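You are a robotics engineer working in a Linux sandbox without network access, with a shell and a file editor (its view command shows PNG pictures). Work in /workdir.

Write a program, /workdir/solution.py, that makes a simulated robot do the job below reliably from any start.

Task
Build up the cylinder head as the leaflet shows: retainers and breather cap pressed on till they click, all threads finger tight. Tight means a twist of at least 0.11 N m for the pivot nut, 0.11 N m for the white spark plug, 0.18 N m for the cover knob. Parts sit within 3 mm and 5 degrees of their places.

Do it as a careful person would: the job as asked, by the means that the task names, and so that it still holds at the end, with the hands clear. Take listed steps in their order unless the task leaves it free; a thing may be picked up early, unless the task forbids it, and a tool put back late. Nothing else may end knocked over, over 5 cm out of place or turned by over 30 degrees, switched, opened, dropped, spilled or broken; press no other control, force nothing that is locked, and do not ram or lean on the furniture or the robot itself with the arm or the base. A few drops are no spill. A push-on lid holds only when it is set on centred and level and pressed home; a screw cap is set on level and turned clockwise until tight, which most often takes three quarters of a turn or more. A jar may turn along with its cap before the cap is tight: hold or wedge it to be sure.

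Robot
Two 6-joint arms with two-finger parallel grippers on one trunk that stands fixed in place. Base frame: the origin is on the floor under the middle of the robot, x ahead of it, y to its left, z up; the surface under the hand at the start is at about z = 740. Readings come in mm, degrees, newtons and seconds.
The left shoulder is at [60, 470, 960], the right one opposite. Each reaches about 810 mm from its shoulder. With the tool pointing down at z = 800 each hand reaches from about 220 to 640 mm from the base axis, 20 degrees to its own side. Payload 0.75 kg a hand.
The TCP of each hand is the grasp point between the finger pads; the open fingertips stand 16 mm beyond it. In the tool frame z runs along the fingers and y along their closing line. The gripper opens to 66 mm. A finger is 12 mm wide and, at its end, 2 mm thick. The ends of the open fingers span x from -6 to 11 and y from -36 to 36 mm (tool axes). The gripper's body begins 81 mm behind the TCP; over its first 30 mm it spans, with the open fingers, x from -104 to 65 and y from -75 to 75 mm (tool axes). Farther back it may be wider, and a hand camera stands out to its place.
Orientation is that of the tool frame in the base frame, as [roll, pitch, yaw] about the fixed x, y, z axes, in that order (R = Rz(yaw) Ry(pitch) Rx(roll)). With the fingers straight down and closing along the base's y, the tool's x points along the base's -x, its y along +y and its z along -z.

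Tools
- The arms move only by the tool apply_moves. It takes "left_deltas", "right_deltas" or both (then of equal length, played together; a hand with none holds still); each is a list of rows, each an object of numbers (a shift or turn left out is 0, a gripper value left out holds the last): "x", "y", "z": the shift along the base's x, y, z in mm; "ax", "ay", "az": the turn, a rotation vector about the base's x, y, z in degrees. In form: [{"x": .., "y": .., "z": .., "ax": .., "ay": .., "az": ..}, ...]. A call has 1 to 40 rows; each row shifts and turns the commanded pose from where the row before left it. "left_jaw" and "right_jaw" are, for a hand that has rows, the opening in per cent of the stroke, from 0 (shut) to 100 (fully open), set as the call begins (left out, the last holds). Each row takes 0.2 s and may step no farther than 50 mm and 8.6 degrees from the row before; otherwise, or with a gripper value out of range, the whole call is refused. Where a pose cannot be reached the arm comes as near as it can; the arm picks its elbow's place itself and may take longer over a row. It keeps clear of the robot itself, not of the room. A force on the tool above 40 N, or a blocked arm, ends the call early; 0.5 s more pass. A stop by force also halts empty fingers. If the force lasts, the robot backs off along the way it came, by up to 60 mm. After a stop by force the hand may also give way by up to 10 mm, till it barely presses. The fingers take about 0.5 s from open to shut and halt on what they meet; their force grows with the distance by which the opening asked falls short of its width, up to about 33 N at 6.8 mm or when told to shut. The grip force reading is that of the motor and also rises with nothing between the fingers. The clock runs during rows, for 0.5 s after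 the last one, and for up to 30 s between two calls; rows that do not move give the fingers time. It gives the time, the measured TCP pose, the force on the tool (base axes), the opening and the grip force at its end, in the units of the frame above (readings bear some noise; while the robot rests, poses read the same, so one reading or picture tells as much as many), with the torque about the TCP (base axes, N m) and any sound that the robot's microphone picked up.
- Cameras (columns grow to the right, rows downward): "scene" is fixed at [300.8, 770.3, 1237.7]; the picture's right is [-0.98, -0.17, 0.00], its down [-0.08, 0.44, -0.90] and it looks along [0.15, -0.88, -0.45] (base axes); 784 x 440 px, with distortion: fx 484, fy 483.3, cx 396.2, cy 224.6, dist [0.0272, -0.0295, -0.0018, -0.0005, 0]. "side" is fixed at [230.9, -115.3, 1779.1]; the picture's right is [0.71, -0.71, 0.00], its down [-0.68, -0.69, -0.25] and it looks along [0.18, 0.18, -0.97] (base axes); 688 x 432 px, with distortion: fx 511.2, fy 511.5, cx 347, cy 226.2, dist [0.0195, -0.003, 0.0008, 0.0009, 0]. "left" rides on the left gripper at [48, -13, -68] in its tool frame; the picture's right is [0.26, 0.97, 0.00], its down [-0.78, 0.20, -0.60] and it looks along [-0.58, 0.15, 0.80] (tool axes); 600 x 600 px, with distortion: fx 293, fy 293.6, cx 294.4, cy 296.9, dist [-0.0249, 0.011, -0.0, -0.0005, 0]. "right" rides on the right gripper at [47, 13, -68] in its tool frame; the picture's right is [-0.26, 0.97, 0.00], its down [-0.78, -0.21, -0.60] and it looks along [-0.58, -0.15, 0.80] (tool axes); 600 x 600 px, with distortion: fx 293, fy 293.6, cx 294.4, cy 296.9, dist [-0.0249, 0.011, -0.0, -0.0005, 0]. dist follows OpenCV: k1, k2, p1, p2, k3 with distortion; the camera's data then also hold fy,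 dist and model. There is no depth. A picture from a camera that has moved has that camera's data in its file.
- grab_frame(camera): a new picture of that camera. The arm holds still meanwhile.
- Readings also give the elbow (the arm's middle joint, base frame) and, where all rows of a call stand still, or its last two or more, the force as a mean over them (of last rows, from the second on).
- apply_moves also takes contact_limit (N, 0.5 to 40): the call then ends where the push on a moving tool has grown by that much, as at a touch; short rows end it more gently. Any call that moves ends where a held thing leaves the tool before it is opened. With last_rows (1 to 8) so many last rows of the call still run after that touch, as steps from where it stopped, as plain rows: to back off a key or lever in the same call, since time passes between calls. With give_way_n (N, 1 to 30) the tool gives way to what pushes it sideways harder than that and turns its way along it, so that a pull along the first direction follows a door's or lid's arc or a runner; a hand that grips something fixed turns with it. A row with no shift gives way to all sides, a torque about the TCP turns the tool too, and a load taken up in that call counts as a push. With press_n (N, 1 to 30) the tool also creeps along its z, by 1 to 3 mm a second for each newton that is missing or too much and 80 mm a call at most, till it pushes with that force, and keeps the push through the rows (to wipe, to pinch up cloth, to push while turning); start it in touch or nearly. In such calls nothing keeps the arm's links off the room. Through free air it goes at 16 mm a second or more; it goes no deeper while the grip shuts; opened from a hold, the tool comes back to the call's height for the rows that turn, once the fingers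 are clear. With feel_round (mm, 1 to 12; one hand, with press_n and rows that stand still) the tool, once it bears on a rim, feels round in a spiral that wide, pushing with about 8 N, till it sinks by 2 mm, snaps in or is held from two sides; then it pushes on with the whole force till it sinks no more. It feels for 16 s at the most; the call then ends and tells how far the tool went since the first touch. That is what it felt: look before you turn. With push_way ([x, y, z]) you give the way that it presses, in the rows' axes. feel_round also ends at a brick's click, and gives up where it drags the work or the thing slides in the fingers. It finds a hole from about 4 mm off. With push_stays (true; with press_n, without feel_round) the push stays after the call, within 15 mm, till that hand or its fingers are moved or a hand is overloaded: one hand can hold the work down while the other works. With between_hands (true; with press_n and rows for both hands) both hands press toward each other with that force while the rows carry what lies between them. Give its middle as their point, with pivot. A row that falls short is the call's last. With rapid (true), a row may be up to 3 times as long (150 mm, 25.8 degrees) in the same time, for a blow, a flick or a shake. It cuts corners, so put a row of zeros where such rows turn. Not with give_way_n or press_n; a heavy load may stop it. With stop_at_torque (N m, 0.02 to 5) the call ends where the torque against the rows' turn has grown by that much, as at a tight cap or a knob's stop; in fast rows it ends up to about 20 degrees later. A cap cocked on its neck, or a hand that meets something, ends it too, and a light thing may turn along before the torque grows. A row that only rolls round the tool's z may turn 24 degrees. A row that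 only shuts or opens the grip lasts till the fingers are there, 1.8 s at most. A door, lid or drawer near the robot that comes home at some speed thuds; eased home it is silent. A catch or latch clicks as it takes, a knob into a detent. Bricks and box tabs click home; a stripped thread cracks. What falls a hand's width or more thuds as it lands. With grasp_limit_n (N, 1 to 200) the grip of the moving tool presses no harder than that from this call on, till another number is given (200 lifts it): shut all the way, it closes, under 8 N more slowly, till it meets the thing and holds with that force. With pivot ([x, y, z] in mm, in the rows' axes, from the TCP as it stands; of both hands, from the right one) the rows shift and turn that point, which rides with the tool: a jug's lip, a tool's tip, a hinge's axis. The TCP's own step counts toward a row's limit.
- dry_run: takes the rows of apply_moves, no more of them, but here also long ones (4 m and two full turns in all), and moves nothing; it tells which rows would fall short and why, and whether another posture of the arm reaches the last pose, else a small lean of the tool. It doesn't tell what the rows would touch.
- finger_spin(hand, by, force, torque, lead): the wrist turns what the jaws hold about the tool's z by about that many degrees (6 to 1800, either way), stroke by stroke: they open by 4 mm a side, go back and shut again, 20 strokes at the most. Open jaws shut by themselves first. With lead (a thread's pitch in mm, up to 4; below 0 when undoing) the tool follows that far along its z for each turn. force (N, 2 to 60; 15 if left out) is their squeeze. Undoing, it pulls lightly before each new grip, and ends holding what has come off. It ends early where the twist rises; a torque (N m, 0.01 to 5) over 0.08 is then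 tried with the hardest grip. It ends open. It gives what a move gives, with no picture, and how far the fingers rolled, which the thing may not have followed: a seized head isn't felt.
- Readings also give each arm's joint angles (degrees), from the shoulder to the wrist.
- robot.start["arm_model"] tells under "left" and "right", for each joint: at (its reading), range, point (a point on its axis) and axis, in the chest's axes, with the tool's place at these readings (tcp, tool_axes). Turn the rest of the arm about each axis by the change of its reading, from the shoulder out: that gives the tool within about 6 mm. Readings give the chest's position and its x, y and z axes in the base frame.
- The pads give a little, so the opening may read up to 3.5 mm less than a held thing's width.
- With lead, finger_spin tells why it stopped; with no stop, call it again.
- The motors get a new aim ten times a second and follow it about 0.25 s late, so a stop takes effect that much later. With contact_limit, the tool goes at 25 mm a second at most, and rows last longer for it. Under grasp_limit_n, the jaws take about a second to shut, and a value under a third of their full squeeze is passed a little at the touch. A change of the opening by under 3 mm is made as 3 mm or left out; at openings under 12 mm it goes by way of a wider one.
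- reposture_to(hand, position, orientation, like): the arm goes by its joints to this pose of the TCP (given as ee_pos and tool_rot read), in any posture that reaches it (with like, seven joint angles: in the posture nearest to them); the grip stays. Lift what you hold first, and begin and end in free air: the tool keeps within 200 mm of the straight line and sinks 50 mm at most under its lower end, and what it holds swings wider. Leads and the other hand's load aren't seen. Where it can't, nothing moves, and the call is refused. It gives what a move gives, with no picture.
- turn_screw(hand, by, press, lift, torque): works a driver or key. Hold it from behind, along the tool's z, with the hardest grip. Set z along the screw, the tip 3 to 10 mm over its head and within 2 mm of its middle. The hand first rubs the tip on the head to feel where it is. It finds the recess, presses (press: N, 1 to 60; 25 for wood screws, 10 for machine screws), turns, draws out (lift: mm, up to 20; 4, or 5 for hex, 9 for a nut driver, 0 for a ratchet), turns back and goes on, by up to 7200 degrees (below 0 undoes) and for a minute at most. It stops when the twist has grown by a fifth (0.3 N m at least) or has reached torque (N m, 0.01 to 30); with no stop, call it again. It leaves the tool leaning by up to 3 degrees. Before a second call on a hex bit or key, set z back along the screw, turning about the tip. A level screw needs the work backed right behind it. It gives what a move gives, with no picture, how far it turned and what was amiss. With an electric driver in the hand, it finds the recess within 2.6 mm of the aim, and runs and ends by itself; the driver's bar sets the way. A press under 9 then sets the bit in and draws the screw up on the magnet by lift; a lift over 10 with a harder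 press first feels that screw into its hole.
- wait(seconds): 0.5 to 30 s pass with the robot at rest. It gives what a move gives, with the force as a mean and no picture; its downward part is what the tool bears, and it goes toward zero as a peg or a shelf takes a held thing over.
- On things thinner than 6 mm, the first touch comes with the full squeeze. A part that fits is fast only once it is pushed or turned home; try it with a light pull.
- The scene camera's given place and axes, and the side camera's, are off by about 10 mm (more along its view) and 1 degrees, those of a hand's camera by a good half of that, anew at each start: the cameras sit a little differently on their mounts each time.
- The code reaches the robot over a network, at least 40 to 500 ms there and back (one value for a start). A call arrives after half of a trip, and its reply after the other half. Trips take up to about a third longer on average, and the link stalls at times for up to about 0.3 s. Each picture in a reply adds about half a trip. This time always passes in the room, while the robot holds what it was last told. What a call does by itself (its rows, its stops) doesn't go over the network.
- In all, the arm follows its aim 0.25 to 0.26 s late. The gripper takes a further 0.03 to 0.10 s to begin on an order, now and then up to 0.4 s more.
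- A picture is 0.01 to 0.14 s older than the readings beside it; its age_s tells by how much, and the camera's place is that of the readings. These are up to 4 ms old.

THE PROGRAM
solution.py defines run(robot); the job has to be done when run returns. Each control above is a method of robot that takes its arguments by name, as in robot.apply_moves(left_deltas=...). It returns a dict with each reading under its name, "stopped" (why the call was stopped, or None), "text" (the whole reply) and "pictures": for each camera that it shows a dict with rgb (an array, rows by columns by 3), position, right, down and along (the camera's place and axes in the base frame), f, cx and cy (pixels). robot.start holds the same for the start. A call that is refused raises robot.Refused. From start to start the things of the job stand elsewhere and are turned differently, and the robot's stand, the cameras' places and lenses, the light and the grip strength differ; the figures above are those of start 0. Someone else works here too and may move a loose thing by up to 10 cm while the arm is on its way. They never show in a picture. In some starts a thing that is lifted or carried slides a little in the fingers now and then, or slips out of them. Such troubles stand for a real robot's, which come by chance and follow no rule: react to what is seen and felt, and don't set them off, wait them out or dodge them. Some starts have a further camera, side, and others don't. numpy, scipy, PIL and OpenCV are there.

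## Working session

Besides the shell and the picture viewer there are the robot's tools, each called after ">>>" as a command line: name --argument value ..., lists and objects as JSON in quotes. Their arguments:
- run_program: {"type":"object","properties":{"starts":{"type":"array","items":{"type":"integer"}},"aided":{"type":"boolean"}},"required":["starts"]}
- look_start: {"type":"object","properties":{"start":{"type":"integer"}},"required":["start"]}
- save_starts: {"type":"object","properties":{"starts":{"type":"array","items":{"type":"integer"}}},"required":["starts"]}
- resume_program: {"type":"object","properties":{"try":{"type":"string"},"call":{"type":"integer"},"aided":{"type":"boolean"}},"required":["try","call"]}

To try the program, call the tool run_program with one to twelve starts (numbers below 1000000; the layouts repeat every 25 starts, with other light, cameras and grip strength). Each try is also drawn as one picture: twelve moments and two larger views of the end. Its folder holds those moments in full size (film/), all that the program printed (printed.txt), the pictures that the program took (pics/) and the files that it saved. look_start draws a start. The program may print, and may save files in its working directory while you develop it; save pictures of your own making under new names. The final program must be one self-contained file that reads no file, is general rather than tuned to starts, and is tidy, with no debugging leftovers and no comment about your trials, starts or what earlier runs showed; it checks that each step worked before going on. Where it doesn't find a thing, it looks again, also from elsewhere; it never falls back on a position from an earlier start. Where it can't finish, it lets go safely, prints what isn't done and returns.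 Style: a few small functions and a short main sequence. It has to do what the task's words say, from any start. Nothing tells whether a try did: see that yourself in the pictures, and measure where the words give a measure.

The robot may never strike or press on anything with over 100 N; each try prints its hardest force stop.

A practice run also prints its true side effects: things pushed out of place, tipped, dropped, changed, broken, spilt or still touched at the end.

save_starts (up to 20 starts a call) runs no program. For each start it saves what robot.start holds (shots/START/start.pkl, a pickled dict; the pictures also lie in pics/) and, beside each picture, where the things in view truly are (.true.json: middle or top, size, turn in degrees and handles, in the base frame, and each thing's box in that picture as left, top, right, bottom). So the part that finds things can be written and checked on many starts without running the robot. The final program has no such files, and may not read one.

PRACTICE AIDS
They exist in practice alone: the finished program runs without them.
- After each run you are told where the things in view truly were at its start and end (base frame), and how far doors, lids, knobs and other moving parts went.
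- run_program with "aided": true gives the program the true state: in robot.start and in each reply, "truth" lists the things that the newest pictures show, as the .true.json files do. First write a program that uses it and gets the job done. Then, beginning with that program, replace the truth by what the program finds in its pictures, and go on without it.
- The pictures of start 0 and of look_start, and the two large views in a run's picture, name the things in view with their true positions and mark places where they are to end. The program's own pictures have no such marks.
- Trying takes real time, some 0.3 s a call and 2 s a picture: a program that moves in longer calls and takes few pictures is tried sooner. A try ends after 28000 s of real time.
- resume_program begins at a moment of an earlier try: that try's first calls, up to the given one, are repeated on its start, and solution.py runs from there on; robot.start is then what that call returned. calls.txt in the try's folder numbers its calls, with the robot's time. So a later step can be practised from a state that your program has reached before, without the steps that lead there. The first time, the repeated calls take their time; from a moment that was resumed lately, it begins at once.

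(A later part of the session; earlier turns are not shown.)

```bash
cd /workdir; cat src/world.py src/kin.py src/parts.py
```

```text
from sight import *

# ---------------------------------------------------------------- the work
# Work frame: the origin is on the board under the middle of the head, x points to the leaflet.

BOARD_SIZE, BOARD_MIDDLE, BOARD_THICK = (309, 721), (-30.1, 0), 10
TABLE_HEIGHT = 740
SIDES = (20, -20)

# size, middle, corner radius, bottom and top
BLOCKS = [(BOARD_SIZE, BOARD_MIDDLE, 0, -BOARD_THICK, 0), ((32.6, 82.6), (80.3, 175.5), 4, 0, 29.5),
          ((39.7, 90.9), (82.5, -176.3), 4, 0, 21), ((34.4, 34.4), (18.2, -165.6), 4, 0, 11.3),
          ((8, 120), (-52.5, -165), 0, 0, 8), ((8, 120), (-97.5, -165), 0, 0, 8),
          ((159.5, 163.5), (0, 0), 5, 0, 11), ((141.6, 100.4), (0, 0), 18.5, 11, 90), ((98, 94), (18, 0), 18.5, 90, 98)]
TUB = prism(plate((320, 250), 0, -BOARD_THICK, (250, -560)), 85)
TABLE = prism(plate((3000, 3000), 0, -500), -BOARD_THICK)

BLUE, YELLOW, CORK, RED, BLACK, WHITE, STEEL = range(7)


def fixtures(more_solids=(), more_rims=()):
    """The board with its print, the holders and the bare head."""
    solids = [prism(plate(size, radius, bottom, middle), top) for size, middle, radius, bottom, top in BLOCKS]
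    solids += [post(7.4, 98, 118, (18, 0))]
    for y in SIDES:
        solids += [post(5.5, 98, 128, (18, y)), post(3.8, 128, 147, (18, y)), post(2.6, 104, 127, (-4, y))]
    rims = [ring(11.6, 98, (-54.2, 0)), ring(7.9, 98, (-54.2, 0)), plate((77.2, 71.5), 7.4, 104, (18, 0)),
            ring(7.2, 21, (82.5, -150.6)), ring(3.1, 21, (82.5, -205.8)), ring(4.7, 11.3, (18.2, -165.6))]
    prints = [ring(13.9, 0, (x, y)) for x in (-125, -65) for y in (150, 200)]
    prints += [ring(11.8, 0, (x, 270.1)) for x in (-124.7, -65)]
    prints += [plate((66.8, 25.3), 5, 0, (3.5, y)) for y in (150, 200)]
    prints += [plate((167.2, 172.2), 5, 0), plate((107.2, 104.2), 5, 0, (-15.2, -285.7))]
    return Shape([*solids, *more_solids], [*rims, *more_rims], prints, step=4)


@cache
def floor_map():
    heights = np.full((1600, 1600), -BOARD_THICK, np.float32)
    for size, middle, radius, _, top in BLOCKS:
        cv2.fillConvexPoly(heights, np.int32(np.rint(2 * plate(size, radius, 0, middle)[:, 1::-1] + 800)), top)
    return heights


def floor_height(xy):
    """The height of what a thing would rest on there."""
    cells = np.rint(2 * xy[..., :2] + 800).astype(int).clip(0, 1599)
    return floor_map()[cells[..., 0], cells[..., 1]].astype(float)


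class Relief:
    """A height map of convex bodies on the table, also widened by several margins."""

    CELL, SIZE, MARGINS = 1.5, np.array([640, 1000]), np.float32([-1.5, 0, 1.5, 3, 4.5, 7.5, 12, 24])

    def __init__(self, bodies):
        top, sky = np.full(self.SIZE, -BOARD_THICK, np.float32), 1e6 * Z
        for corners in bodies:
            window = tuple(slice(low, high + 1) for low, high in zip(self.cells(corners.min(0)), self.cells(corners.max(0))))
            xy = (np.mgrid[window].reshape(2, -1).T - self.SIZE / 2) * self.CELL
            height = sky[2] * (1 - entry(faces(corners), sky, np.c_[xy, np.zeros(len(xy))] - sky))
            top[window] = np.maximum(top[window], height.reshape(top[window].shape))
        layers = [cv2.erode(top, None), top]
        for k in range(round(self.MARGINS[-1] / self.CELL)):
            layers.append(cv2.dilate(layers[-1], cv2.getStructuringElement((cv2.MORPH_RECT, cv2.MORPH_CROSS)[k % 2], (3, 3))))
        self.tops = np.array([layers[round(margin / self.CELL) + 1].ravel() for margin in self.MARGINS])

    def cells(self, points):
        return np.rint(points[..., :2] / self.CELL + self.SIZE / 2).astype(int).clip(0, self.SIZE - 1)

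    def room(self, points):
        """How far, at the least, each set of points keeps from the bodies; negative where it cuts in."""
        cells = self.cells(points) @ (self.SIZE[1], 1)
        return np.max([np.minimum((points[..., 2] - top[cells]).min(-1), margin) for top, margin in zip(self.tops, self.MARGINS)], 0)


def find_board(pictures):
    """The rough pose of the work frame in the base frame, from the board's green."""
    grid = np.dstack([*np.mgrid[0:1000:8, -1000:1000:8], np.full((125, 250), TABLE_HEIGHT + BOARD_THICK)])
    green, seen = np.zeros((2, *grid.shape[:2]), np.float32)
    for picture in pictures:
        points = apply(inv(picture.pose), grid)
        r, g, b = sample(cv2.blur(np.float32(picture.rgb), (3, 3)), picture.pixels(points)).transpose(2, 0, 1) + 4
        shown = picture.shows(points.reshape(-1, 3)).reshape(seen.shape)
        green += shown * (g > 1.27 * r) * (g > b) * (b > 0.7 * g)
        seen += shown * (g > 0.4 * np.percentile(picture.rgb, 90))
    vote, fits = green / np.maximum(np.maximum(seen, green), 1), []
    for yaw in np.arange(-30, 30.1, 1.5):
        cells = np.dstack(np.mgrid[-440:441:8, -440:441:8]) @ turn(yaw * Z)[:2, :2]
        inside = (np.abs(cells - BOARD_MIDDLE) < np.divide(BOARD_SIZE, 2)).all(2) & (np.abs(cells) > 80).any(2)
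        score = cv2.filter2D(vote, -1, np.float32(inside), borderType=cv2.BORDER_CONSTANT)
        score = cv2.GaussianBlur(score, (0, 0), 2)
        fits.append((score.max(), yaw, grid.reshape(-1, 3)[score.argmax()]))
    score, yaw, place = max(fits, key=lambda found: found[0] * (1 - (found[1] / 100) ** 2))
    return pose(place, turn(yaw * Z)) if score > 300 else None
from world import *

# ---------------------------------------------------------------- the arms' build

UPPER, FORE, HAND, BEND = 305.86, 300.0, 199.7, 11.236
LIMITS = np.array([(-170, 170), (-100, 66), (16, 170), (-165, 165), (10, 121), (-170, 170)])
DOWN = np.diag([-1.0, 1, -1])
STROKE = 66.0
FINGER_TIP = np.array([(-1.32, -0.1, 14.7), (8.43, 0.04, 15), (8.28, 1.9, 15), (-1.3, 1.9, 14.7)])
FINGER_ROOT = np.array([(-13.83, 3.4, -20), (15.03, 3.85, -20), (15.3, 17.28, -20), (-13.8, 17.3, -20)])


def forward(q):
    """The tool's pose, from the shoulder, at these joint angles."""
    waist = turn(q[0] * Z)
    fore = waist @ turn((q[1] + q[2]) * Y)
    tool = fore @ turn(q[3] * Z) @ turn(q[4] * Y) @ turn(q[5] * Z)
    return pose(UPPER * waist @ turn((q[1] + BEND) * Y) @ Z + FORE * fore @ Z + HAND * tool @ Z, tool)


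def inverse(tool):
    """Joint angles for poses from the shoulder; beyond reach the elbow is dead straight, which is past its limit."""
    x, y, z = np.moveaxis(tool[..., :3, 3] - HAND * tool[..., :3, 2], -1, 0)
    elbow = np.arccos(np.clip((x * x + y * y + z * z - UPPER ** 2 - FORE ** 2) / (2 * UPPER * FORE), -1, 1))
    waist, upper = np.arctan2(y, x), np.arctan2(np.hypot(x, y), z) - np.arctan2(FORE * np.sin(elbow), UPPER + FORE * np.cos(elbow))
    m = Rotation.from_euler("yz", np.stack([upper + elbow, waist], -1)).inv().as_matrix() @ tool[..., :3, :3]
    wrist = np.arctan2(m[..., 1, 2], m[..., 0, 2]), np.arccos(m[..., 2, 2].clip(-1, 1)), np.arctan2(m[..., 2, 1], -m[..., 2, 0])
    return np.degrees(np.stack([waist, upper, elbow, *wrist], -1)) + (0, -BEND, BEND, 0, 0, 0)


def allowed(q, margin=0):
    margin = margin * np.array([1, 0.5, 1, 1, 1, 1])
    return ((LIMITS[:, 0] + margin < q) & (q < LIMITS[:, 1] - margin)).all(-1)


def fingers(gap, length=1.0, margin=0.0):
    """Corners of both fingers; `length` 1 reaches 35 mm back from the tips."""
    corners = np.vstack([FINGER_TIP, FINGER_TIP + length * (FINGER_ROOT - FINGER_TIP)])
    corners = corners + margin * np.array([(-1, -1, 1), (1, -1, 1), (1, 1, 1), (-1, 1, 1)] * 2)
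    return [(corners + gap / 2 * Y) * (1, s, 1) for s in (1, -1)]


def finger_outline(gap):
    pairs = ((0, 4), (0, 1), (2, 6))
    return Shape([], lines=[finger[[a, b]] for finger in fingers(gap, 0.9) for a, b in pairs], step=1.0)


class Calibration:
    """Kalman filter of what one arm's readings leave out.

    State: the work's place and turn (4), the camera's seat (6), steady (6) and passing (6) joint errors.
    """

    PRIOR = np.r_[25, 25, 3, 3, 5, 5, 8, 0.7, 0.7, 0.7, 1.5, 1, 1, 3, 2.5, 4, np.zeros(6)]
    PLAY = np.array([0.1, 0.12, 0.12, 0.25, 0.25, 0.3])

    def __init__(self, work, mount):
        self.work, self.mount, self.q = work, mount, None
        self.state, self.spread = np.zeros(22), np.diag(self.PRIOR ** 2)

    def base(self, state=None):
        """The shoulder's pose in the work frame."""
        s = self.state if state is None else state
        return inv(self.work @ pose(s[:3], turn(s[3] * Z)))

    def offset(self, state=None):
        s = self.state if state is None else state
        return s[10:16] + s[16:]

    def tool(self, q, state=None):
        return self.base(state) @ forward(q + self.offset(state))

    def seat(self, state=None):
        return self.mount @ nudge((self.state if state is None else state)[4:10])

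    def travel(self, q):
        """The passing errors fade as the joints move."""
        way = 1e3 if self.q is None else np.abs(q - self.q) + 0.1 * np.abs(q - self.q).max()
        keep = np.r_[np.ones(16), np.exp(-(way + 0.3) / 12) * np.ones(6)]
        self.q, self.state = q, self.state * keep
        self.spread = keep[:, None] * self.spread * keep + np.diag((1 - keep ** 2) * np.r_[np.zeros(16), self.PLAY] ** 2)

    def follow(self, motion):
        """The board has made this motion."""
        self.work = inv(self.base()) @ motion @ self.base() @ self.work

    def loosen(self, mm):
        """The board may have shifted by about that much."""
        self.spread = self.spread + np.diag(np.r_[mm, mm, 0, mm / 4, np.zeros(18)] ** 2)

    def learn(self, picture, shape, frame_of, least=0.65):
        """Correct the state from a shape that stands at frame_of(state) before the camera; gives the share of it that was found."""
        root = np.linalg.cholesky(self.spread + 1e-9 * np.eye(22))
        views, x = [(picture, shape)], np.zeros(22)

        def place(x):
            return [frame_of(self.state + root @ x)]

        found = list(linearise(views, place, x))
        if not found or len(found[0][1]) < 40:
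            return None
        doubt = np.median(norm(found[0][4], axis=(1, 2)))
        for attempt in range(4 if doubt > 4 else 1):
            if doubt > 4:
                x = search(views, place, x, np.geomspace(doubt, 3, int(doubt ** 0.4) + 7), attempt)
            x, information, share = fit(views, place, x, (7, 4, 2, 2))
            if share > least:
                break
        self.debug = doubt, x @ x, len(found[0][1])  # dev
        if share > least:
            self.state, self.spread = self.state + root @ x, root @ inv(information) @ root.T
        return share
from kin import *

# ---------------------------------------------------------------- the parts
# A part's frame has its origin in the middle of its underside.

UPRIGHT, FLIPPED, LYING, ON_EDGE = (turn(degrees * X) for degrees in (0, 180, 90, -90))
Grip = namedtuple("Grip", "frame width fee")


@dataclass(eq=False)
class Kind:
    name: str
    pieces: list            # corners and colour of each convex piece
    rims: list
    rests: list             # the ways it may come to lie
    grips: list
    clear: float            # heights over its place: clear of all on the head,
    ledge: float            # caught, being off centre,
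    loose: float = 0        # resting loosely,
    drops: tuple = (0,)     # and how far above that it may be let go
    lean: float = 54        # of the hand, at the most, when it goes in
    topple: float = 0       # tilt from which it falls back to rest
    turns: int = 24         # how often in a full turn it looks the same
    reversible: bool = False
    coiled: bool = False    # only its outline tells its pose
    weight: float = 0       # height of its centre of mass over its middle
    click: tuple = None     # height of its top and the fingers' gap, for pressing it on
    thread: tuple = None    # pitch, and height and width of where the fingers turn it

    def __post_init__(self):
        solids, self.tints = [corners for corners, _ in self.pieces], np.array([tint for _, tint in self.pieces])
        low, high = np.vstack(solids).min(0), np.vstack(solids).max(0)
        self.middle, self.size, self.breadth = (low + high) / 2, norm(high - low), min(high - low)
        self.shape = Shape(solids, self.rims, step=1 + (self.size > 120))
        self.shape.rows[:, 12] *= not self.coiled
        self.sketch = Shape(solids, self.rims, step=min(self.size, 2.5 * self.breadth + 15) / 12)
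        corners = self.shape.corners[ConvexHull(self.shape.corners).vertices]
        self.hull = np.vstack([self.sketch.skin[:, :3], corners[::1 + (self.turns > 6)]])
        self.long = X if self.turns < 3 else Z

    def alike(self, frame):
        """The poses that can't be told from this one."""
        ends = [frame, frame @ about(self.middle, 180 * X)][:1 + self.reversible]
        return np.array([end @ pose(rotation=turn(360 * k / self.turns * Z)) for end in ends for k in range(self.turns)])

    def nearest(self, frame, other):
        """Of the poses that can't be told from this one, that which is turned most like the other."""
        frame = min(self.alike(frame), key=lambda like: norm((like - other)[:3, :3]))
        return frame @ pose(rotation=turn(turn_vector(inv(frame) @ other) * Z * (self.turns > 6)))


def hexagon(across, bottom, top):
    return post(across / 3 ** 0.5, bottom, top, sides=6)


def lathe(*profile):
    return np.vstack([ring(radius, z) for radius, z in profile])


def bore(radius, top):
    return [ring(radius, top), ring(radius, 0)[::-1]]


def band(outer, inner, top):
    """A flat loop as convex pieces."""
    pairs = zip(outer, inner, np.roll(outer, 1, 0), np.roll(inner, 1, 0))
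    return [prism(np.array(corners), top) for corners in pairs]


def grips(middle, width, headings=(0,), roll=0, fee=0):
    """The fingers close along the y of a grip's frame."""
    return [Grip(pose(middle, turn(roll * X) @ turn(heading * Z)), width, fee) for heading in headings]


SPRING = Kind("valve spring", [(lathe((8.5, 0), (9.5, 1), (9.5, 20), (8.5, 21)), BLUE)], bore(7.5, 21), [UPRIGHT, LYING],
              grips((0, 0, 15), 19) + grips((0, 0, 10.5), 21, roll=90, fee=12), clear=35, ledge=32, topple=24, reversible=True, coiled=True)
RETAINER = Kind("spring retainer", [(post(10.2, 0, 6.7), BLACK)], bore(4.1, 6.7), [UPRIGHT, LYING],
                grips((0, 0, 6.3), 20), clear=13, ledge=9.7, loose=1, topple=44, reversible=True, click=(7.5, 12.5))
ROD = Kind("push rod", [(lathe((1, 0), (2.6, 0.8), (3.5, 2.5), (3.5, 91.5), (2.6, 93.2), (1, 94)), STEEL)], [], [LYING],
           grips((0, 0, 85), 6.5), clear=61, ledge=57.5, lean=72, reversible=True)
ROCKER = Kind("rocker arm", [(prism(np.vstack([ring(5.4, 0, (-21.8, 0)), ring(7.7, 0, (23.5, 0))]), 10), STEEL),
                             (prism(np.vstack([ring(8.5, 0), ring(5, 0, (-12, 0), 4), ring(5, 0, (12, 0), 4)]), 10), STEEL),
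                             (lathe((5.5, 10), (4.1, 12.2), (1.5, 13.3)) + 24 * X, STEEL)],
              [*bore(4.5, 10), ring(5.6, 10, (24, 0))], [UPRIGHT, LYING, ON_EDGE],
              grips((2, 0, 6.5), 16.4, (0, 180)) + grips((4, 0, 5), 10, (0, 180), roll=90)
              + grips((-19, 0, 6), 11.4, (0, 180), fee=8) + grips((21, 0, 6), 15.2, (0, 180), fee=8), clear=23, ledge=19.8, topple=46, turns=1)
NUT = Kind("pivot nut", [(hexagon(13.6, 1.2, 12.6), YELLOW), (post(8.3, 0, 1.2), YELLOW)], bore(4.3, 12.6), [UPRIGHT, FLIPPED, LYING],
           grips((0, 0, 8.5), 13.5) + grips((0, 0, 7), 15.7, (30,), fee=8), clear=13, ledge=9.8, loose=8, topple=22, turns=6,
           thread=(1.25, 8.8, 13.5))
PLUG = Kind("spark plug", [(post(6.7, 1, 17.5), STEEL), (post(9.2, 17.5, 25.4), STEEL), (hexagon(20.9, 25.4, 35.3), STEEL),
                           (lathe((6, 35.3), (5.4, 69.5)), WHITE), (post(2, 69.5, 77), STEEL)], [], [turn(95 * X)],
            grips((0, 0, 44), 11.5, (0, 15, 30, 45)) + grips((0, 0, 60), 11, (0, 15, 30, 45), fee=6) + grips((0, 0, 10), 13.2, (0, 15, 30, 45), fee=6),
            clear=20, ledge=16.6, loose=3.6, lean=100, turns=6, weight=-10, thread=(1.25, 31, 21))
GASKET = Kind("gasket", [(piece, CORK) for piece in band(plate((98, 94), 18, 0), plate((80, 76), 9, 0), 4)], [], [UPRIGHT],
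              [grip for x, y, heading in ((-40.5, 38.5, 45), (-27, 42.5, 0), (0, 42.5, 0), (27, 42.5, 0), (40.5, 38.5, -45), (44.5, 0, 90))
               for grip in grips((x, y, 6.3), 9, (heading, heading + 180))], clear=58, ledge=14.5, drops=(7, 9, 12, 16), turns=2)
COVER = Kind("rocker cover", [(prism(plate((87, 82.2), 11.7, 3), 53.5), RED), (prism(plate((98, 94), 17.6, 0), 3), RED),
                              (prism(plate((65, 35.5), 8.5, 53.5, (6.5, 0)), 65), RED)],
             [ring(3.2, 65), ring(4.6, 65, (28, 0))], [UPRIGHT], grips((0, 0, 60.5), 35, (0, 180)), clear=54, ledge=2.5, turns=1)
KNOB = Kind("cover knob", [(post(13.3, 65, 76), BLACK), (post(6, 59.5, 65), STEEL), (post(2.6, 0, 59.5), STEEL)], [], [turn(82 * X)],
            grips((0, 0, 69.5), 26) + grips((0, 0, 48), 5.2, fee=6), clear=60, ledge=57, loose=6, lean=100, weight=12, thread=(1.0, 70, 26))
CAP = Kind("breather cap", [(lathe((8.8, 9.3), (8.8, 21.3), (6.6, 24)), YELLOW), (lathe((3.3, 0), (4.2, 1.5), (4.2, 9.3)), STEEL)], [],
           [LYING], grips((0, 0, 16), 17.5) + grips((0, 0, 12), 24, roll=90, fee=12), clear=12, ledge=9.3, loose=0.8, lean=100, weight=4, click=(24, 0))


@dataclass(eq=False)
class Part:
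    kind: Kind
    goal: np.ndarray
    pose: np.ndarray = None     # None while it isn't known
    last_seen: np.ndarray = None
    holder: np.ndarray = None   # its pose in the holder, if it comes in one
    perched: bool = False       # in a holder or on the head, not lying on the ground
    placed: bool = False
    done: bool = False
    fixture: bool = False
    awkward: bool = False       # it lay out of easy reach

    def solids(self):
        return [] if self.pose is None or self.fixture else moved(self.kind.shape.solids, self.pose)

    def bodies(self):
        return [] if self.pose is None or self.fixture else [apply(self.pose, corners) for corners in self.kind.shape.bodies]

    def middle(self):
        return apply(self.pose, self.kind.middle)

    def seat(self):
        return lifted(self.goal, self.kind.loose)

    def on_table(self):
        return apply(self.pose, self.kind.hull)[:, 2].min() < 3 - BOARD_THICK

    def lose(self):
        self.last_seen = self.last_seen if self.pose is None else self.middle()
        self.pose, self.perched, self.placed = None, False, False


def parts_list():
    """In the leaflet's order."""
    pairs = [(SPRING, -4, 96), (RETAINER, -4, 118.5), (ROD, 42, 38), (ROCKER, 18, 128.5), (NUT, 18, 138.6)]
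    singles = [(PLUG, -54.2, 81.4), (GASKET, 18, 98), (COVER, 18, 102), (KNOB, 18, 110), (CAP, 46, 157.7)]
    parts = [Part(kind, pose((x, y, z))) for kind, x, z in pairs for y in SIDES]
    for part, y in zip((part for part in parts if part.kind is ROD), (150, 200)):
        part.pose = part.holder = pose((80.3, y, 0))
        part.perched = True
    return parts + [Part(kind, pose((x, 0, z))) for kind, x, z in singles]
```

```bash
cd /workdir; cat src/find.py
```

```text
from parts import *

# ---------------------------------------------------------------- finding things

BOARD_COLOUR = np.float32([0.5, 0.72, 0.637])
SHEET = pose((0, 0, -BOARD_THICK), np.c_[-Y, (0.5, 0, 0.866), (-0.866, 0, 0.5)])
SHEET_REDS = np.vstack([ring(9, 0, (-36, 66), 8), ring(8, 0, (83, 147), 8), ring(16, 0, (121, 55), 12)])
SHEET_EDGES = Shape([prism(plate((420, 300), 0, -2, (0, 152)), 0)], [plate((69, 67), 0, 0, (121, 48))], step=4)
STAND = np.vstack([apply(SHEET, SHEET_EDGES.corners), plate((1, 440), 0, -BOARD_THICK, (190, 0))])


def depth_map(picture, solids):
    """For each pixel its ray, and how deep in the picture that meets one of the solids."""
    height, width = picture.rgb.shape[:2]
    grid = np.float32(np.mgrid[1.5:width:4, 1.5:height:4].T)
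    matrix = np.vstack([np.c_[np.diag(picture.focal), picture.centre], Z])
    flat = cv2.undistortPoints(grid.reshape(-1, 1, 2), matrix, picture.dist)[:, 0]
    rays = np.c_[flat, np.ones(len(flat))] @ picture.pose[:3, :3].T
    depth = np.min([entry(solid, picture.pose[:3, 3], rays) for solid in solids] + [np.full(len(rays), 3000)], 0)
    return (cv2.resize(np.float32(a).reshape(*grid.shape[:2], -1), (width, height)) for a in (rays, depth))


def ground(picture, rays):
    """Masks of the pixels that should show bare board and bare table."""
    eye = picture.pose[:3, 3]
    reach = [(eye[2] - z) / np.maximum(-rays[..., 2], 1e-3) for z in (0, -BOARD_THICK)]
    top, low = ((np.abs(eye[:2] + rays[..., :2] * t[..., None] - BOARD_MIDDLE) - np.divide(BOARD_SIZE, 2)).max(2) for t in reach)
    free = cv2.erode(np.uint8(picture.depth > reach[0] - 1), np.ones((3, 3))) > 0
    return free & (top < -1), free & (top > 1) & (low > 1) & (low < 170) & (eye[0] + rays[..., 0] * reach[1] > -215)


def log_colour(picture, board):
    """Colour in logarithms, balanced on the board's green."""
    rgb = cv2.GaussianBlur(np.float32(picture.rgb), (0, 0), 1) + 4
    green = rgb[..., 1] > 1.2 * rgb[..., 0]
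    green &= board if (green & board).sum() > 500 else green
    return np.log(rgb * BOARD_COLOUR / (np.median(rgb[green], 0) if green.any() else 150 * BOARD_COLOUR))


def study(picture, solids):
    """Note, for each pixel, how far off the known things are and how much it looks like each of the parts' colours."""
    rays, picture.depth = depth_map(picture, solids + picture.fingers)
    board, table = ground(picture, rays)
    colour = log_colour(picture, board)
    red, blue = colour[..., 0] - colour[..., 1], colour[..., 2] - colour[..., 1]
    odd = colour - board[..., None] * np.log(BOARD_COLOUR)
    off_hue = np.hypot(odd[..., 0] - odd[..., 1], odd[..., 2] - odd[..., 1])
    bare, light = board | table, 0
    for blur, spread in ((75, 1.0), (37, 0.3), (25, 0.15)):
        weight = np.float32(bare * np.exp(-(off_hue / 0.12) ** 2 - ((odd[..., 1] - light) / spread) ** 2))
        total, count = (cv2.blur(cv2.blur(a, (blur, blur)), (blur, blur)) for a in (weight * odd[..., 1], weight))
        light = (total + 0.01 * light) / (count + 0.01)
    shade = colour[..., 1] - light
    glare = board & (unit(rays)[..., 2] < -0.93) & (np.hypot(red, blue) < 0.17) & (shade < 0.25)
    maps = [cv2.dilate((blue - 0.17) / 0.1, np.ones((3, 3))), np.minimum((-blue - 0.3) / 0.12, (0.27 - red) / 0.07),
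            np.min([(red - 0.19) / 0.06, (0.45 - red) / 0.06, (-blue - 0.18) / 0.08], 0), (red - 0.42) / 0.2,
            np.where(glare & (shade > -0.75), 0.4, bare * np.minimum((-shade - 0.65) / 0.25, (0.28 - np.abs(red - 0.03)) / 0.08)),
            bare * np.minimum((shade - np.where(board, -0.2, 0.03)) / 0.1, (0.22 - np.hypot(red, blue)) / 0.08)]
    unusual = np.maximum(off_hue / 0.12, np.abs(odd[..., 1] - light) / 0.17) - 1
    maps.append(bare * np.maximum(np.minimum(unusual, -np.max(maps[YELLOW:BLACK], 0)), -0.6))
    picture.tints = np.clip(maps, -1, 1).astype(np.float16)
    picture.tints[:WHITE, picture.rgb.min(2) > 235] = 0


def hide(picture, solids):
    """Take what these solids cover out of a studied picture."""
    _, depth = depth_map(picture, solids)
    covered = cv2.dilate(np.uint8(depth < picture.depth), np.ones((3, 3))) > 0
    picture.depth = np.minimum(picture.depth, depth)
    picture.tints[:, covered] = np.minimum(picture.tints[:, covered], 0)


def spot(picture, points):
    """Pixels of points in the camera's frame, their rows and columns, and whether nothing known hides them."""
    uv = picture.pixels(points)
    u, v = (np.clip(np.rint(uv[..., k]).astype(int), 0, picture.rgb.shape[1 - k] - 1) for k in (0, 1))
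    inside = (np.abs(uv[..., 0] - u) < 1) & (np.abs(uv[..., 1] - v) < 1) & (points[..., 2] > 15)
    return uv, v, u, inside & (points[..., 2] < picture.depth[v, u] + 4)


def find_leaflet(pictures):
    """The pose of the leaflet's foot, from its red drawings; None where they don't show."""
    frames = np.array([pose((x, y, 0), turn(yaw * Z)) for x in range(140, 271, 10) for y in range(-200, 201, 10) for yaw in range(-18, 19, 3)])
    score = 0
    for picture in pictures:
        _, v, u, seen = spot(picture, apply_each(inv(picture.pose) @ frames @ SHEET, SHEET_REDS))
        score = score + (seen * np.float32(picture.tints[RED, v, u])).mean(1)

    def place(x):
        return frames[score.argmax()] @ nudge((8 * x[0], 8 * x[1], 0, 0, 0, 3 * x[2]))

    x, _, _ = fit([(p, SHEET_EDGES) for p in pictures], lambda x: [inv(p.pose) @ place(x) @ SHEET for p in pictures], np.zeros(3), (14, 8, 4))
    return place(x) if score.max() > 0.4 else None


def resting(kind, places, turns):
    """Poses with the part's middle over each place, set down on what is there, and by how much each would rock."""
    frames = np.tile(np.eye(4), (len(places), 1, 1))
    frames[:, :3, :3] = turns
    frames[:, :3, 3] = np.c_[places, np.zeros(len(places))] - turns @ kind.middle
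    points = apply_each(frames, kind.hull)
    gap = points[..., 2] - floor_height(points)
    frames[:, 2, 3] -= gap.min(1)
    gap -= gap.min(1, keepdims=True)
    lever = points[..., :2] - apply_each(frames, kind.middle + [kind.weight * Z])[..., :2]
    rock = np.max([np.where(lever @ way[:2] > -1, gap, 99).min(1) for way in ring(1, 0, sides=6)], 0)
    return frames, rock


def settled(kind, frame):
    """The pose into which a part falls from this one, on flat ground."""
    up = frame[2, :3]
    ups = [(like[:3, :3] @ rest[2]) for like in kind.alike(np.eye(4)) for rest in kind.rests]
    near = max(ups, key=lambda other: other @ up)
    rotation = frame[:3, :3] @ turn(unit(np.cross(near, up)) * angle(near, up))
    return resting(kind, apply(frame, kind.middle)[None, :2], rotation[None])[0][0]


def likeness(picture, kind, frames, blur):
    """For each pose the evidence in a picture, from -1 to 1, and how much of the part would show."""
    views, skin, rows = inv(picture.pose) @ frames, kind.sketch.skin, kind.sketch.rows
    eyes = inv(views)[:, :3, 3]

    def facing(points, normals):
        return eyes @ normals.T - (points * normals).sum(1)

    def mean(values, weights):
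        return np.bincount(n, values * weights, len(frames)) / (np.bincount(n, weights, len(frames)) + 1e-9)

    area = facing(skin[:, :3], skin[:, 3:6])
    n, k = np.nonzero(area > 0)
    _, v, u, seen = spot(picture, apply_each(views, skin[:, :3])[n, k])
    colour, shown = (mean(seen * a, area[n, k]) for a in (picture.tints[kind.tints[skin[k, 6].astype(int)], v, u], 1))
    f1, f2 = (facing(rows[:, :3], rows[:, i:i + 3]) > 0 for i in (6, 9))
    n, k = np.nonzero((f1 != f2) | (f1 & (rows[:, 12] != Shape.SMOOTH)))
    points, ways = np.einsum("nij,nkj->kni", views[n, :3, :3], rows[k, :6].reshape(-1, 2, 3))
    uv, _, _, seen = spot(picture, points + views[n, :3, 3])
    miss = picture.misfit(uv, picture.pixels(points + ways + views[n, :3, 3]) - uv)
    scale = 1.5 + blur * picture.focal[0] / views[n, 2, 3].clip(30)
    return (colour + mean(seen * (1 - 2 * np.minimum(miss / scale, 1)), rows[k, 13])) / 2, shown


def evidence(pictures, kind, frames, blur):
    """Mean likeness over the pictures, in which the nearer count more."""
    total, weight = 0, 0.4
    for picture in pictures:
        near = 150 / np.maximum(norm(frames[:, :3, 3] - picture.pose[:3, 3], axis=1), 120)
        like, shown = likeness(picture, kind, frames, blur)
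        total, weight = total + near * like, weight + near * shown
    return total / weight


def sightings(pictures, kind, middle, reach):
    """Places round a middle where, seen from above, the colours lie as the part's would; best first."""
    grid = np.dstack(np.meshgrid(*[np.arange(m - r, m + r + 1, 2.0) for m, r in zip(middle, reach)], indexing="ij"))
    points = np.dstack([grid, floor_height(grid) + min(kind.breadth / 2.5, 30)])
    total, count = 0, 0.4
    for picture in pictures:
        _, v, u, seen = spot(picture, apply(inv(picture.pose), points))
        total, count = total + seen * np.float32(picture.tints[:, v, u]), count + seen
    votes, skin, half, score = np.float32(total / count), kind.shape.skin, int(kind.size / 4) + 1, -1
    for yaw in range(0, 360, 15):
        cells = np.rint((skin[:, :3] - kind.middle) @ (turn(yaw * Z) @ kind.rests[0])[:2].T / 2).astype(int) + half
        stamps = np.zeros((len(votes), 2 * half + 1, 2 * half + 1), np.float32)
        stamps[kind.tints[skin[:, 6].astype(int)], cells[:, 0], cells[:, 1]] = 1
        score = np.maximum(score, sum(cv2.filter2D(votes[k], -1, stamps[k] / stamps.sum(), borderType=cv2.BORDER_CONSTANT) for k in set(kind.tints)))
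    peaks = (score >= cv2.dilate(score, np.ones((9, 9)))) & (score > 0.03)
    found = []
    for place in grid[peaks][np.argsort(-score[peaks])]:
        if all(norm(place - other) > kind.size / 6 + 10 for other in found):
            found.append(place)
    return found


def best_views(pictures, point, count=3):
    def worth(picture):
        points = apply(inv(picture.pose), point + ring(12, 3, sides=8))
        return spot(picture, points)[3].mean() / norm(points[0])

    return [picture for picture in sorted(pictures, key=worth, reverse=True)[:count] if worth(picture) > 0]


def climb(pictures, kind, places, turns, blurs, keep):
    """Random hill climbing from each of these poses, of which fewer go on at each stage."""
    rng, propped = np.random.default_rng(0), 25 if kind.size > 45 else 7
    for blur, count in zip(blurs, keep):
        tries = max(5, 200 // len(places))
        kin = np.repeat(np.arange(len(places)), tries)
        shake = blur * rng.normal(size=(len(kin), 5)) * rng.choice((0, 0.3, 1), (len(kin), 5))
        shake[::tries] = 0
        places, turns = places[kin] + 0.7 * shake[:, :2], Rotation.from_rotvec(shake[:, 2:] * 3 / kind.size) * turns[kin]
        frames, rock = resting(kind, places, turns.as_matrix())
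        usual = np.abs(frames[:, 2, 2] - kind.rests[0][2, 2]) < 0.4
        score = evidence(pictures, kind, frames, blur) - np.minimum(rock / (propped + 10 * blur), 3 / propped) + 0.04 * usual
        best = score.reshape(-1, tries).argmax(1) + np.arange(0, len(kin), tries)
        best = best[np.argsort(-score[best])[:count]]
        places, turns = places[best], turns[best]
    return score[best[0]], frames[best[0]]


def match(pictures, kind, place):
    """The evidence for the part lying about there, and its likeliest pose."""
    pictures = best_views(pictures, np.r_[place, floor_height(place) + 5])
    leans = (0, 0.35, -0.35) if np.ptp(floor_height(place + ring(kind.size / 2, 0)[:, :2])) else (0,)
    turns = Rotation.from_matrix([turn(yaw * Z) @ turn(np.degrees(lean) * np.cross(Z, rest @ kind.long) + 0) @ rest
                                  for rest in kind.rests for lean in leans for yaw in range(0, 360, 20)])
    places = np.tile(place, (len(turns), 1))
    score, frame = climb(pictures, kind, places, turns, np.geomspace(2 + kind.size / 25, 1, 6), (40, 24, 12, 6, 3, 1))
    return compare(pictures, kind, frame) if score > -0.1 else (score, frame)


def compare(pictures, kind, frame):
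    """The likeliest of a pose and those that look much like it: end for end, or rolled over."""
    if kind in (COVER, GASKET):
        changes = [turn(yaw * Z) for yaw in range(0, 360, 90)]
    else:
        rolls = range(0, 360, 90) if kind.turns < 3 else range(0, 360 // kind.turns, 20)
        changes = [turn(flip * Y) @ turn(roll * kind.long) for flip in (0, 180) for roll in rolls]
    shifts = np.outer(np.array([0, -1, 1]) * min(kind.size / 6, 10), frame[:3, :3] @ kind.long)
    places = np.repeat(apply(frame, kind.middle) + shifts, len(changes), 0)[:, :2]
    turns = Rotation.from_matrix(np.tile(frame[:3, :3] @ changes, (len(shifts), 1, 1)))
    return climb(pictures, kind, places, turns, (2.5, 2, 1.4, 1, 0.6), (12, 6, 3, 2, 1))


def filled(picture):
    """A picture that shows only the springs, as solid blots."""
    colour, blots = log_colour(picture, False), np.zeros_like(picture.rgb)
    blue = cv2.morphologyEx(np.uint8(colour[..., 2] - colour[..., 1] > 0.2), cv2.MORPH_OPEN, np.ones((2, 2)))
    for outline in cv2.findContours(cv2.morphologyEx(blue, cv2.MORPH_CLOSE, np.ones((9, 9))), cv2.RETR_EXTERNAL, cv2.CHAIN_APPROX_SIMPLE)[0]:
        cv2.fillConvexPoly(blots, cv2.convexHull(outline), (200, 200, 200))
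    return picture.repainted(blots)


def refit(kind, frame, pictures, spread, axes=None, wide=False):
    """A pose near `frame` fitted to the pictures' edges, and the share of them that were found.

    How large the part seems tells little of how far off it is, so its scale is left free.
    """
    middle = pose(kind.middle)
    axes = pose(apply(frame, kind.middle)) if axes is None else axes
    views, x = [(filled(picture) if kind.coiled else picture, kind.shape) for picture in pictures], np.zeros(7)

    def at(x):
        return axes @ nudge(x[:6] * spread) @ inv(axes) @ frame

    def place(x):
        scaled = at(x) @ middle @ pose(rotation=np.eye(3) * (1 + x[6] * min(0.05, 1.5 / kind.size))) @ inv(middle)
        return [inv(picture.pose) @ scaled for picture in pictures]

    if wide:
        x = search(views, place, x, np.geomspace(25, 3, 9))
    x, _, share = fit(views, place, x, (8, 5, 3, 2))
    return kind.nearest(at(x), frame), share


def track(kind, frame, picture, spread, leeway, usual=0.75, axes=None):
    """Like refit; but where less than the usual share is found, the part may have shifted by the leeway. Tells whether it has."""
    near = refit(kind, frame, [picture], spread, axes)
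    far = refit(kind, frame, [picture], leeway, axes, wide=True) if near[1] < usual - 0.1 else near
    return (*far, True) if far[1] > max(near[1] + 0.1, 0.5) else (*near, False)


def polish(kind, frame, pictures):
    """Fit a resting part closely; one that stands on flat ground is set dead level."""
    axis = frame[:3, 2]
    up = Z * np.sign(axis[2])
    level = angle(axis, up) < 14 and (kind is GASKET or not np.ptp(floor_height(apply(frame, kind.hull))))
    if level:
        frame = about(apply(frame, kind.middle), unit(np.cross(axis, up)) * angle(axis, up)) @ frame
    for _ in range(2):
        frame = resting(kind, apply(frame, kind.middle)[None, :2], frame[None, :3, :3])[0][0]
        frame, _ = refit(kind, frame, pictures, (2, 2, 0.1, 0.05, 0.05, 8) if level else (2, 2, 0.3, 3, 3, 5))
    if kind.turns > 6 and not level:
        frame = frame @ pose(rotation=turn(bearing(frame[2, :2]) * Z))
    return frame


def overlap(a, b):
    """Whether two (kind, pose) take up the same room."""
    return any((depth_outside(moved(k1.shape.solids, f1), apply(f2, k2.sketch.skin[:, :3])) < 2).mean() > 0.25
               for (k1, f1), (k2, f2) in ((a, b), (b, a)))


def allot(leads, wanted):
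    """Of the (evidence, kind, pose) leads those that fit together best, at most as many of each kind as are wanted."""
    if not leads:
        return []
    rows = [[lead[1] is kind for lead in leads] for kind in wanted]
    clashes = [np.isin(np.arange(len(leads)), pair) for pair in itertools.combinations(range(len(leads)), 2)
               if overlap(leads[pair[0]][1:], leads[pair[1]][1:])]
    limits = LinearConstraint(np.array(rows + clashes, float), 0, [*wanted.values()] + [1] * len(clashes))
    worth = [score * kind.size ** 0.25 for score, kind, _ in leads]
    chosen = milp(-np.array(worth), constraints=limits, integrality=1, bounds=(0, 1)).x > 0.5
    return sorted(itertools.compress(leads, chosen), key=lambda lead: -lead[0])


class Scene:
    """What stands where, as far as it is known."""

    GROUPS = [COVER], [GASKET], [SPRING, NUT, CAP], [KNOB, PLUG, ROCKER, RETAINER, ROD]
    LOOKALIKES = {NUT: CAP, RETAINER: KNOB}

    def __init__(self, deck):
        self.fixtures, self.parts, self.refuted = fixtures(), parts_list(), []
        self.tub, self.deck, self.stand = TUB, deck, STAND * (1, 1.6, 1) + 170 * X
        self.home, self.leaflet_found = np.eye(4), False    # home: where the board stood at first

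    @property
    def furniture(self):
        return [faces(corners) for corners in (TABLE, self.tub, self.deck)]

    @property
    def leaflet(self):
        return faces(self.stand)

    def follow(self, motion):
        """The board has made this motion; what touches the table has stayed behind."""
        back = inv(motion)
        self.home, self.refuted = back @ self.home, []
        self.tub, self.deck, self.stand = (apply(back, corners) for corners in (self.tub, self.deck, self.stand))
        for part in self.parts:
            if part.pose is not None and part.on_table():
                part.pose = settled(part.kind, back @ part.pose)

    def relief(self, *but):
        bodies = [body for part in self.parts if part not in but for body in part.bodies()]
        return Relief([*self.fixtures.bodies, self.tub, self.deck, self.stand, *bodies])

    def part_solids(self, *but):
        return [solid for part in self.parts if part not in but for solid in part.solids()]

    def obstacles(self, *but):
        return [*self.fixtures.solids, *self.furniture, self.leaflet, *self.part_solids(*but)]

    def screen(self, picture, part):
        """Note in a picture all that may hide this part."""
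        picture.blind = moved(picture.fingers + self.obstacles(part), inv(picture.pose))

    def take_in(self, cover):
        """Once the cover is on, the cameras go by it, and what goes into it follows it."""
        self.fixtures, cover.fixture = fixtures(cover.bodies(), [apply(cover.pose, rim) for rim in cover.kind.rims]), True
        for part in self.parts[self.parts.index(cover) + 1:]:
            part.goal = pose((cover.pose @ inv(cover.goal) @ part.goal)[:3, 3])

    def place_leaflet(self, pictures):
        for picture in pictures:
            picture.blind = moved(picture.fingers + self.fixtures.solids, inv(picture.pose))
            study(picture, self.fixtures.solids + self.furniture)
        found = find_leaflet(pictures)
        if found is not None:
            self.stand, self.leaflet_found = apply(found, STAND), True

    def leads(self, kind, pictures, places, least):
        """Evidence, kind and pose for each place at which such a part may lie."""
        for place in places:
            score, frame = match(pictures, kind, place)
            doubts = sum(other is kind and norm(apply(frame, kind.middle) - where) < 15 for other, where in self.refuted)
            doubts += self.leaflet_found and depth_outside([self.leaflet], apply(frame, kind.hull)).min() < -7
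            if score > least:
                yield score * 0.3 ** doubts, kind, frame

    def locate(self, parts, pictures, middle=(20, 0), reach=(240, 450), hints=(), least=0.02):
        """Look for these parts in the pictures; one that isn't there is left without a pose."""
        for part in parts:
            part.lose()
        for picture in pictures:
            study(picture, [*self.fixtures.solids, *self.furniture, self.leaflet])
            hide(picture, self.part_solids())
            self.screen(picture, None)
        for group in self.GROUPS:
            wanted, leads = Counter(part.kind for part in parts if part.kind in group), []
            for kind, count in wanted.items():
                places = sightings(pictures, kind, middle, reach)[:2 if hints else 4 + count]
                leads += self.leads(kind, pictures, [*hints, *places], least)
            for score, kind, frame in allot(leads, wanted):
                part = next(part for part in parts if part.kind is kind and part.pose is None)
                part.pose = polish(kind, frame, best_views(pictures, apply(frame, kind.middle)))
                part.score = score  # dev
                for picture in pictures:
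                    hide(picture, part.solids())

    def shows(self, part, picture, frame, share):
        """Whether a fit that found this share of the edges is borne out by the picture's colours and clearer edges."""
        study(picture, self.obstacles(part))
        like, shown = likeness(picture, part.kind, frame[None], 1)
        return share + 2 * like[0] / max(shown[0], 0.1) > 0.5

    def refute(self, part):
        """What was taken for this part may be something else."""
        part.lose()
        self.refuted.append((part.kind, part.last_seen))

    def confirm(self, part, picture):
        """Check in a close picture that the part is where it was believed to be, and how it lies."""
        kind, place = part.kind, part.middle()
        if part.perched:
            part.pose, share, _ = track(kind, part.pose, picture, (1, 1, 0.3, 1, 1, 3), (5, 5, 4, 8, 8, 15))
            if not self.shows(part, picture, part.pose, share):
                part.lose()
        else:
            rivals = {other: other.pose for other in self.parts if other.kind is self.LOOKALIKES.get(kind) and not other.perched}
            self.locate([part, *rivals], [picture], place[:2], [20 + kind.size / 2] * 2, [place[:2]], least=0.12)
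            for other, former in rivals.items():
                other.pose = other.pose if part.pose is None and other.pose is not None else former
        if part.pose is None:
            self.refute(part)
        return part.pose is not None
```

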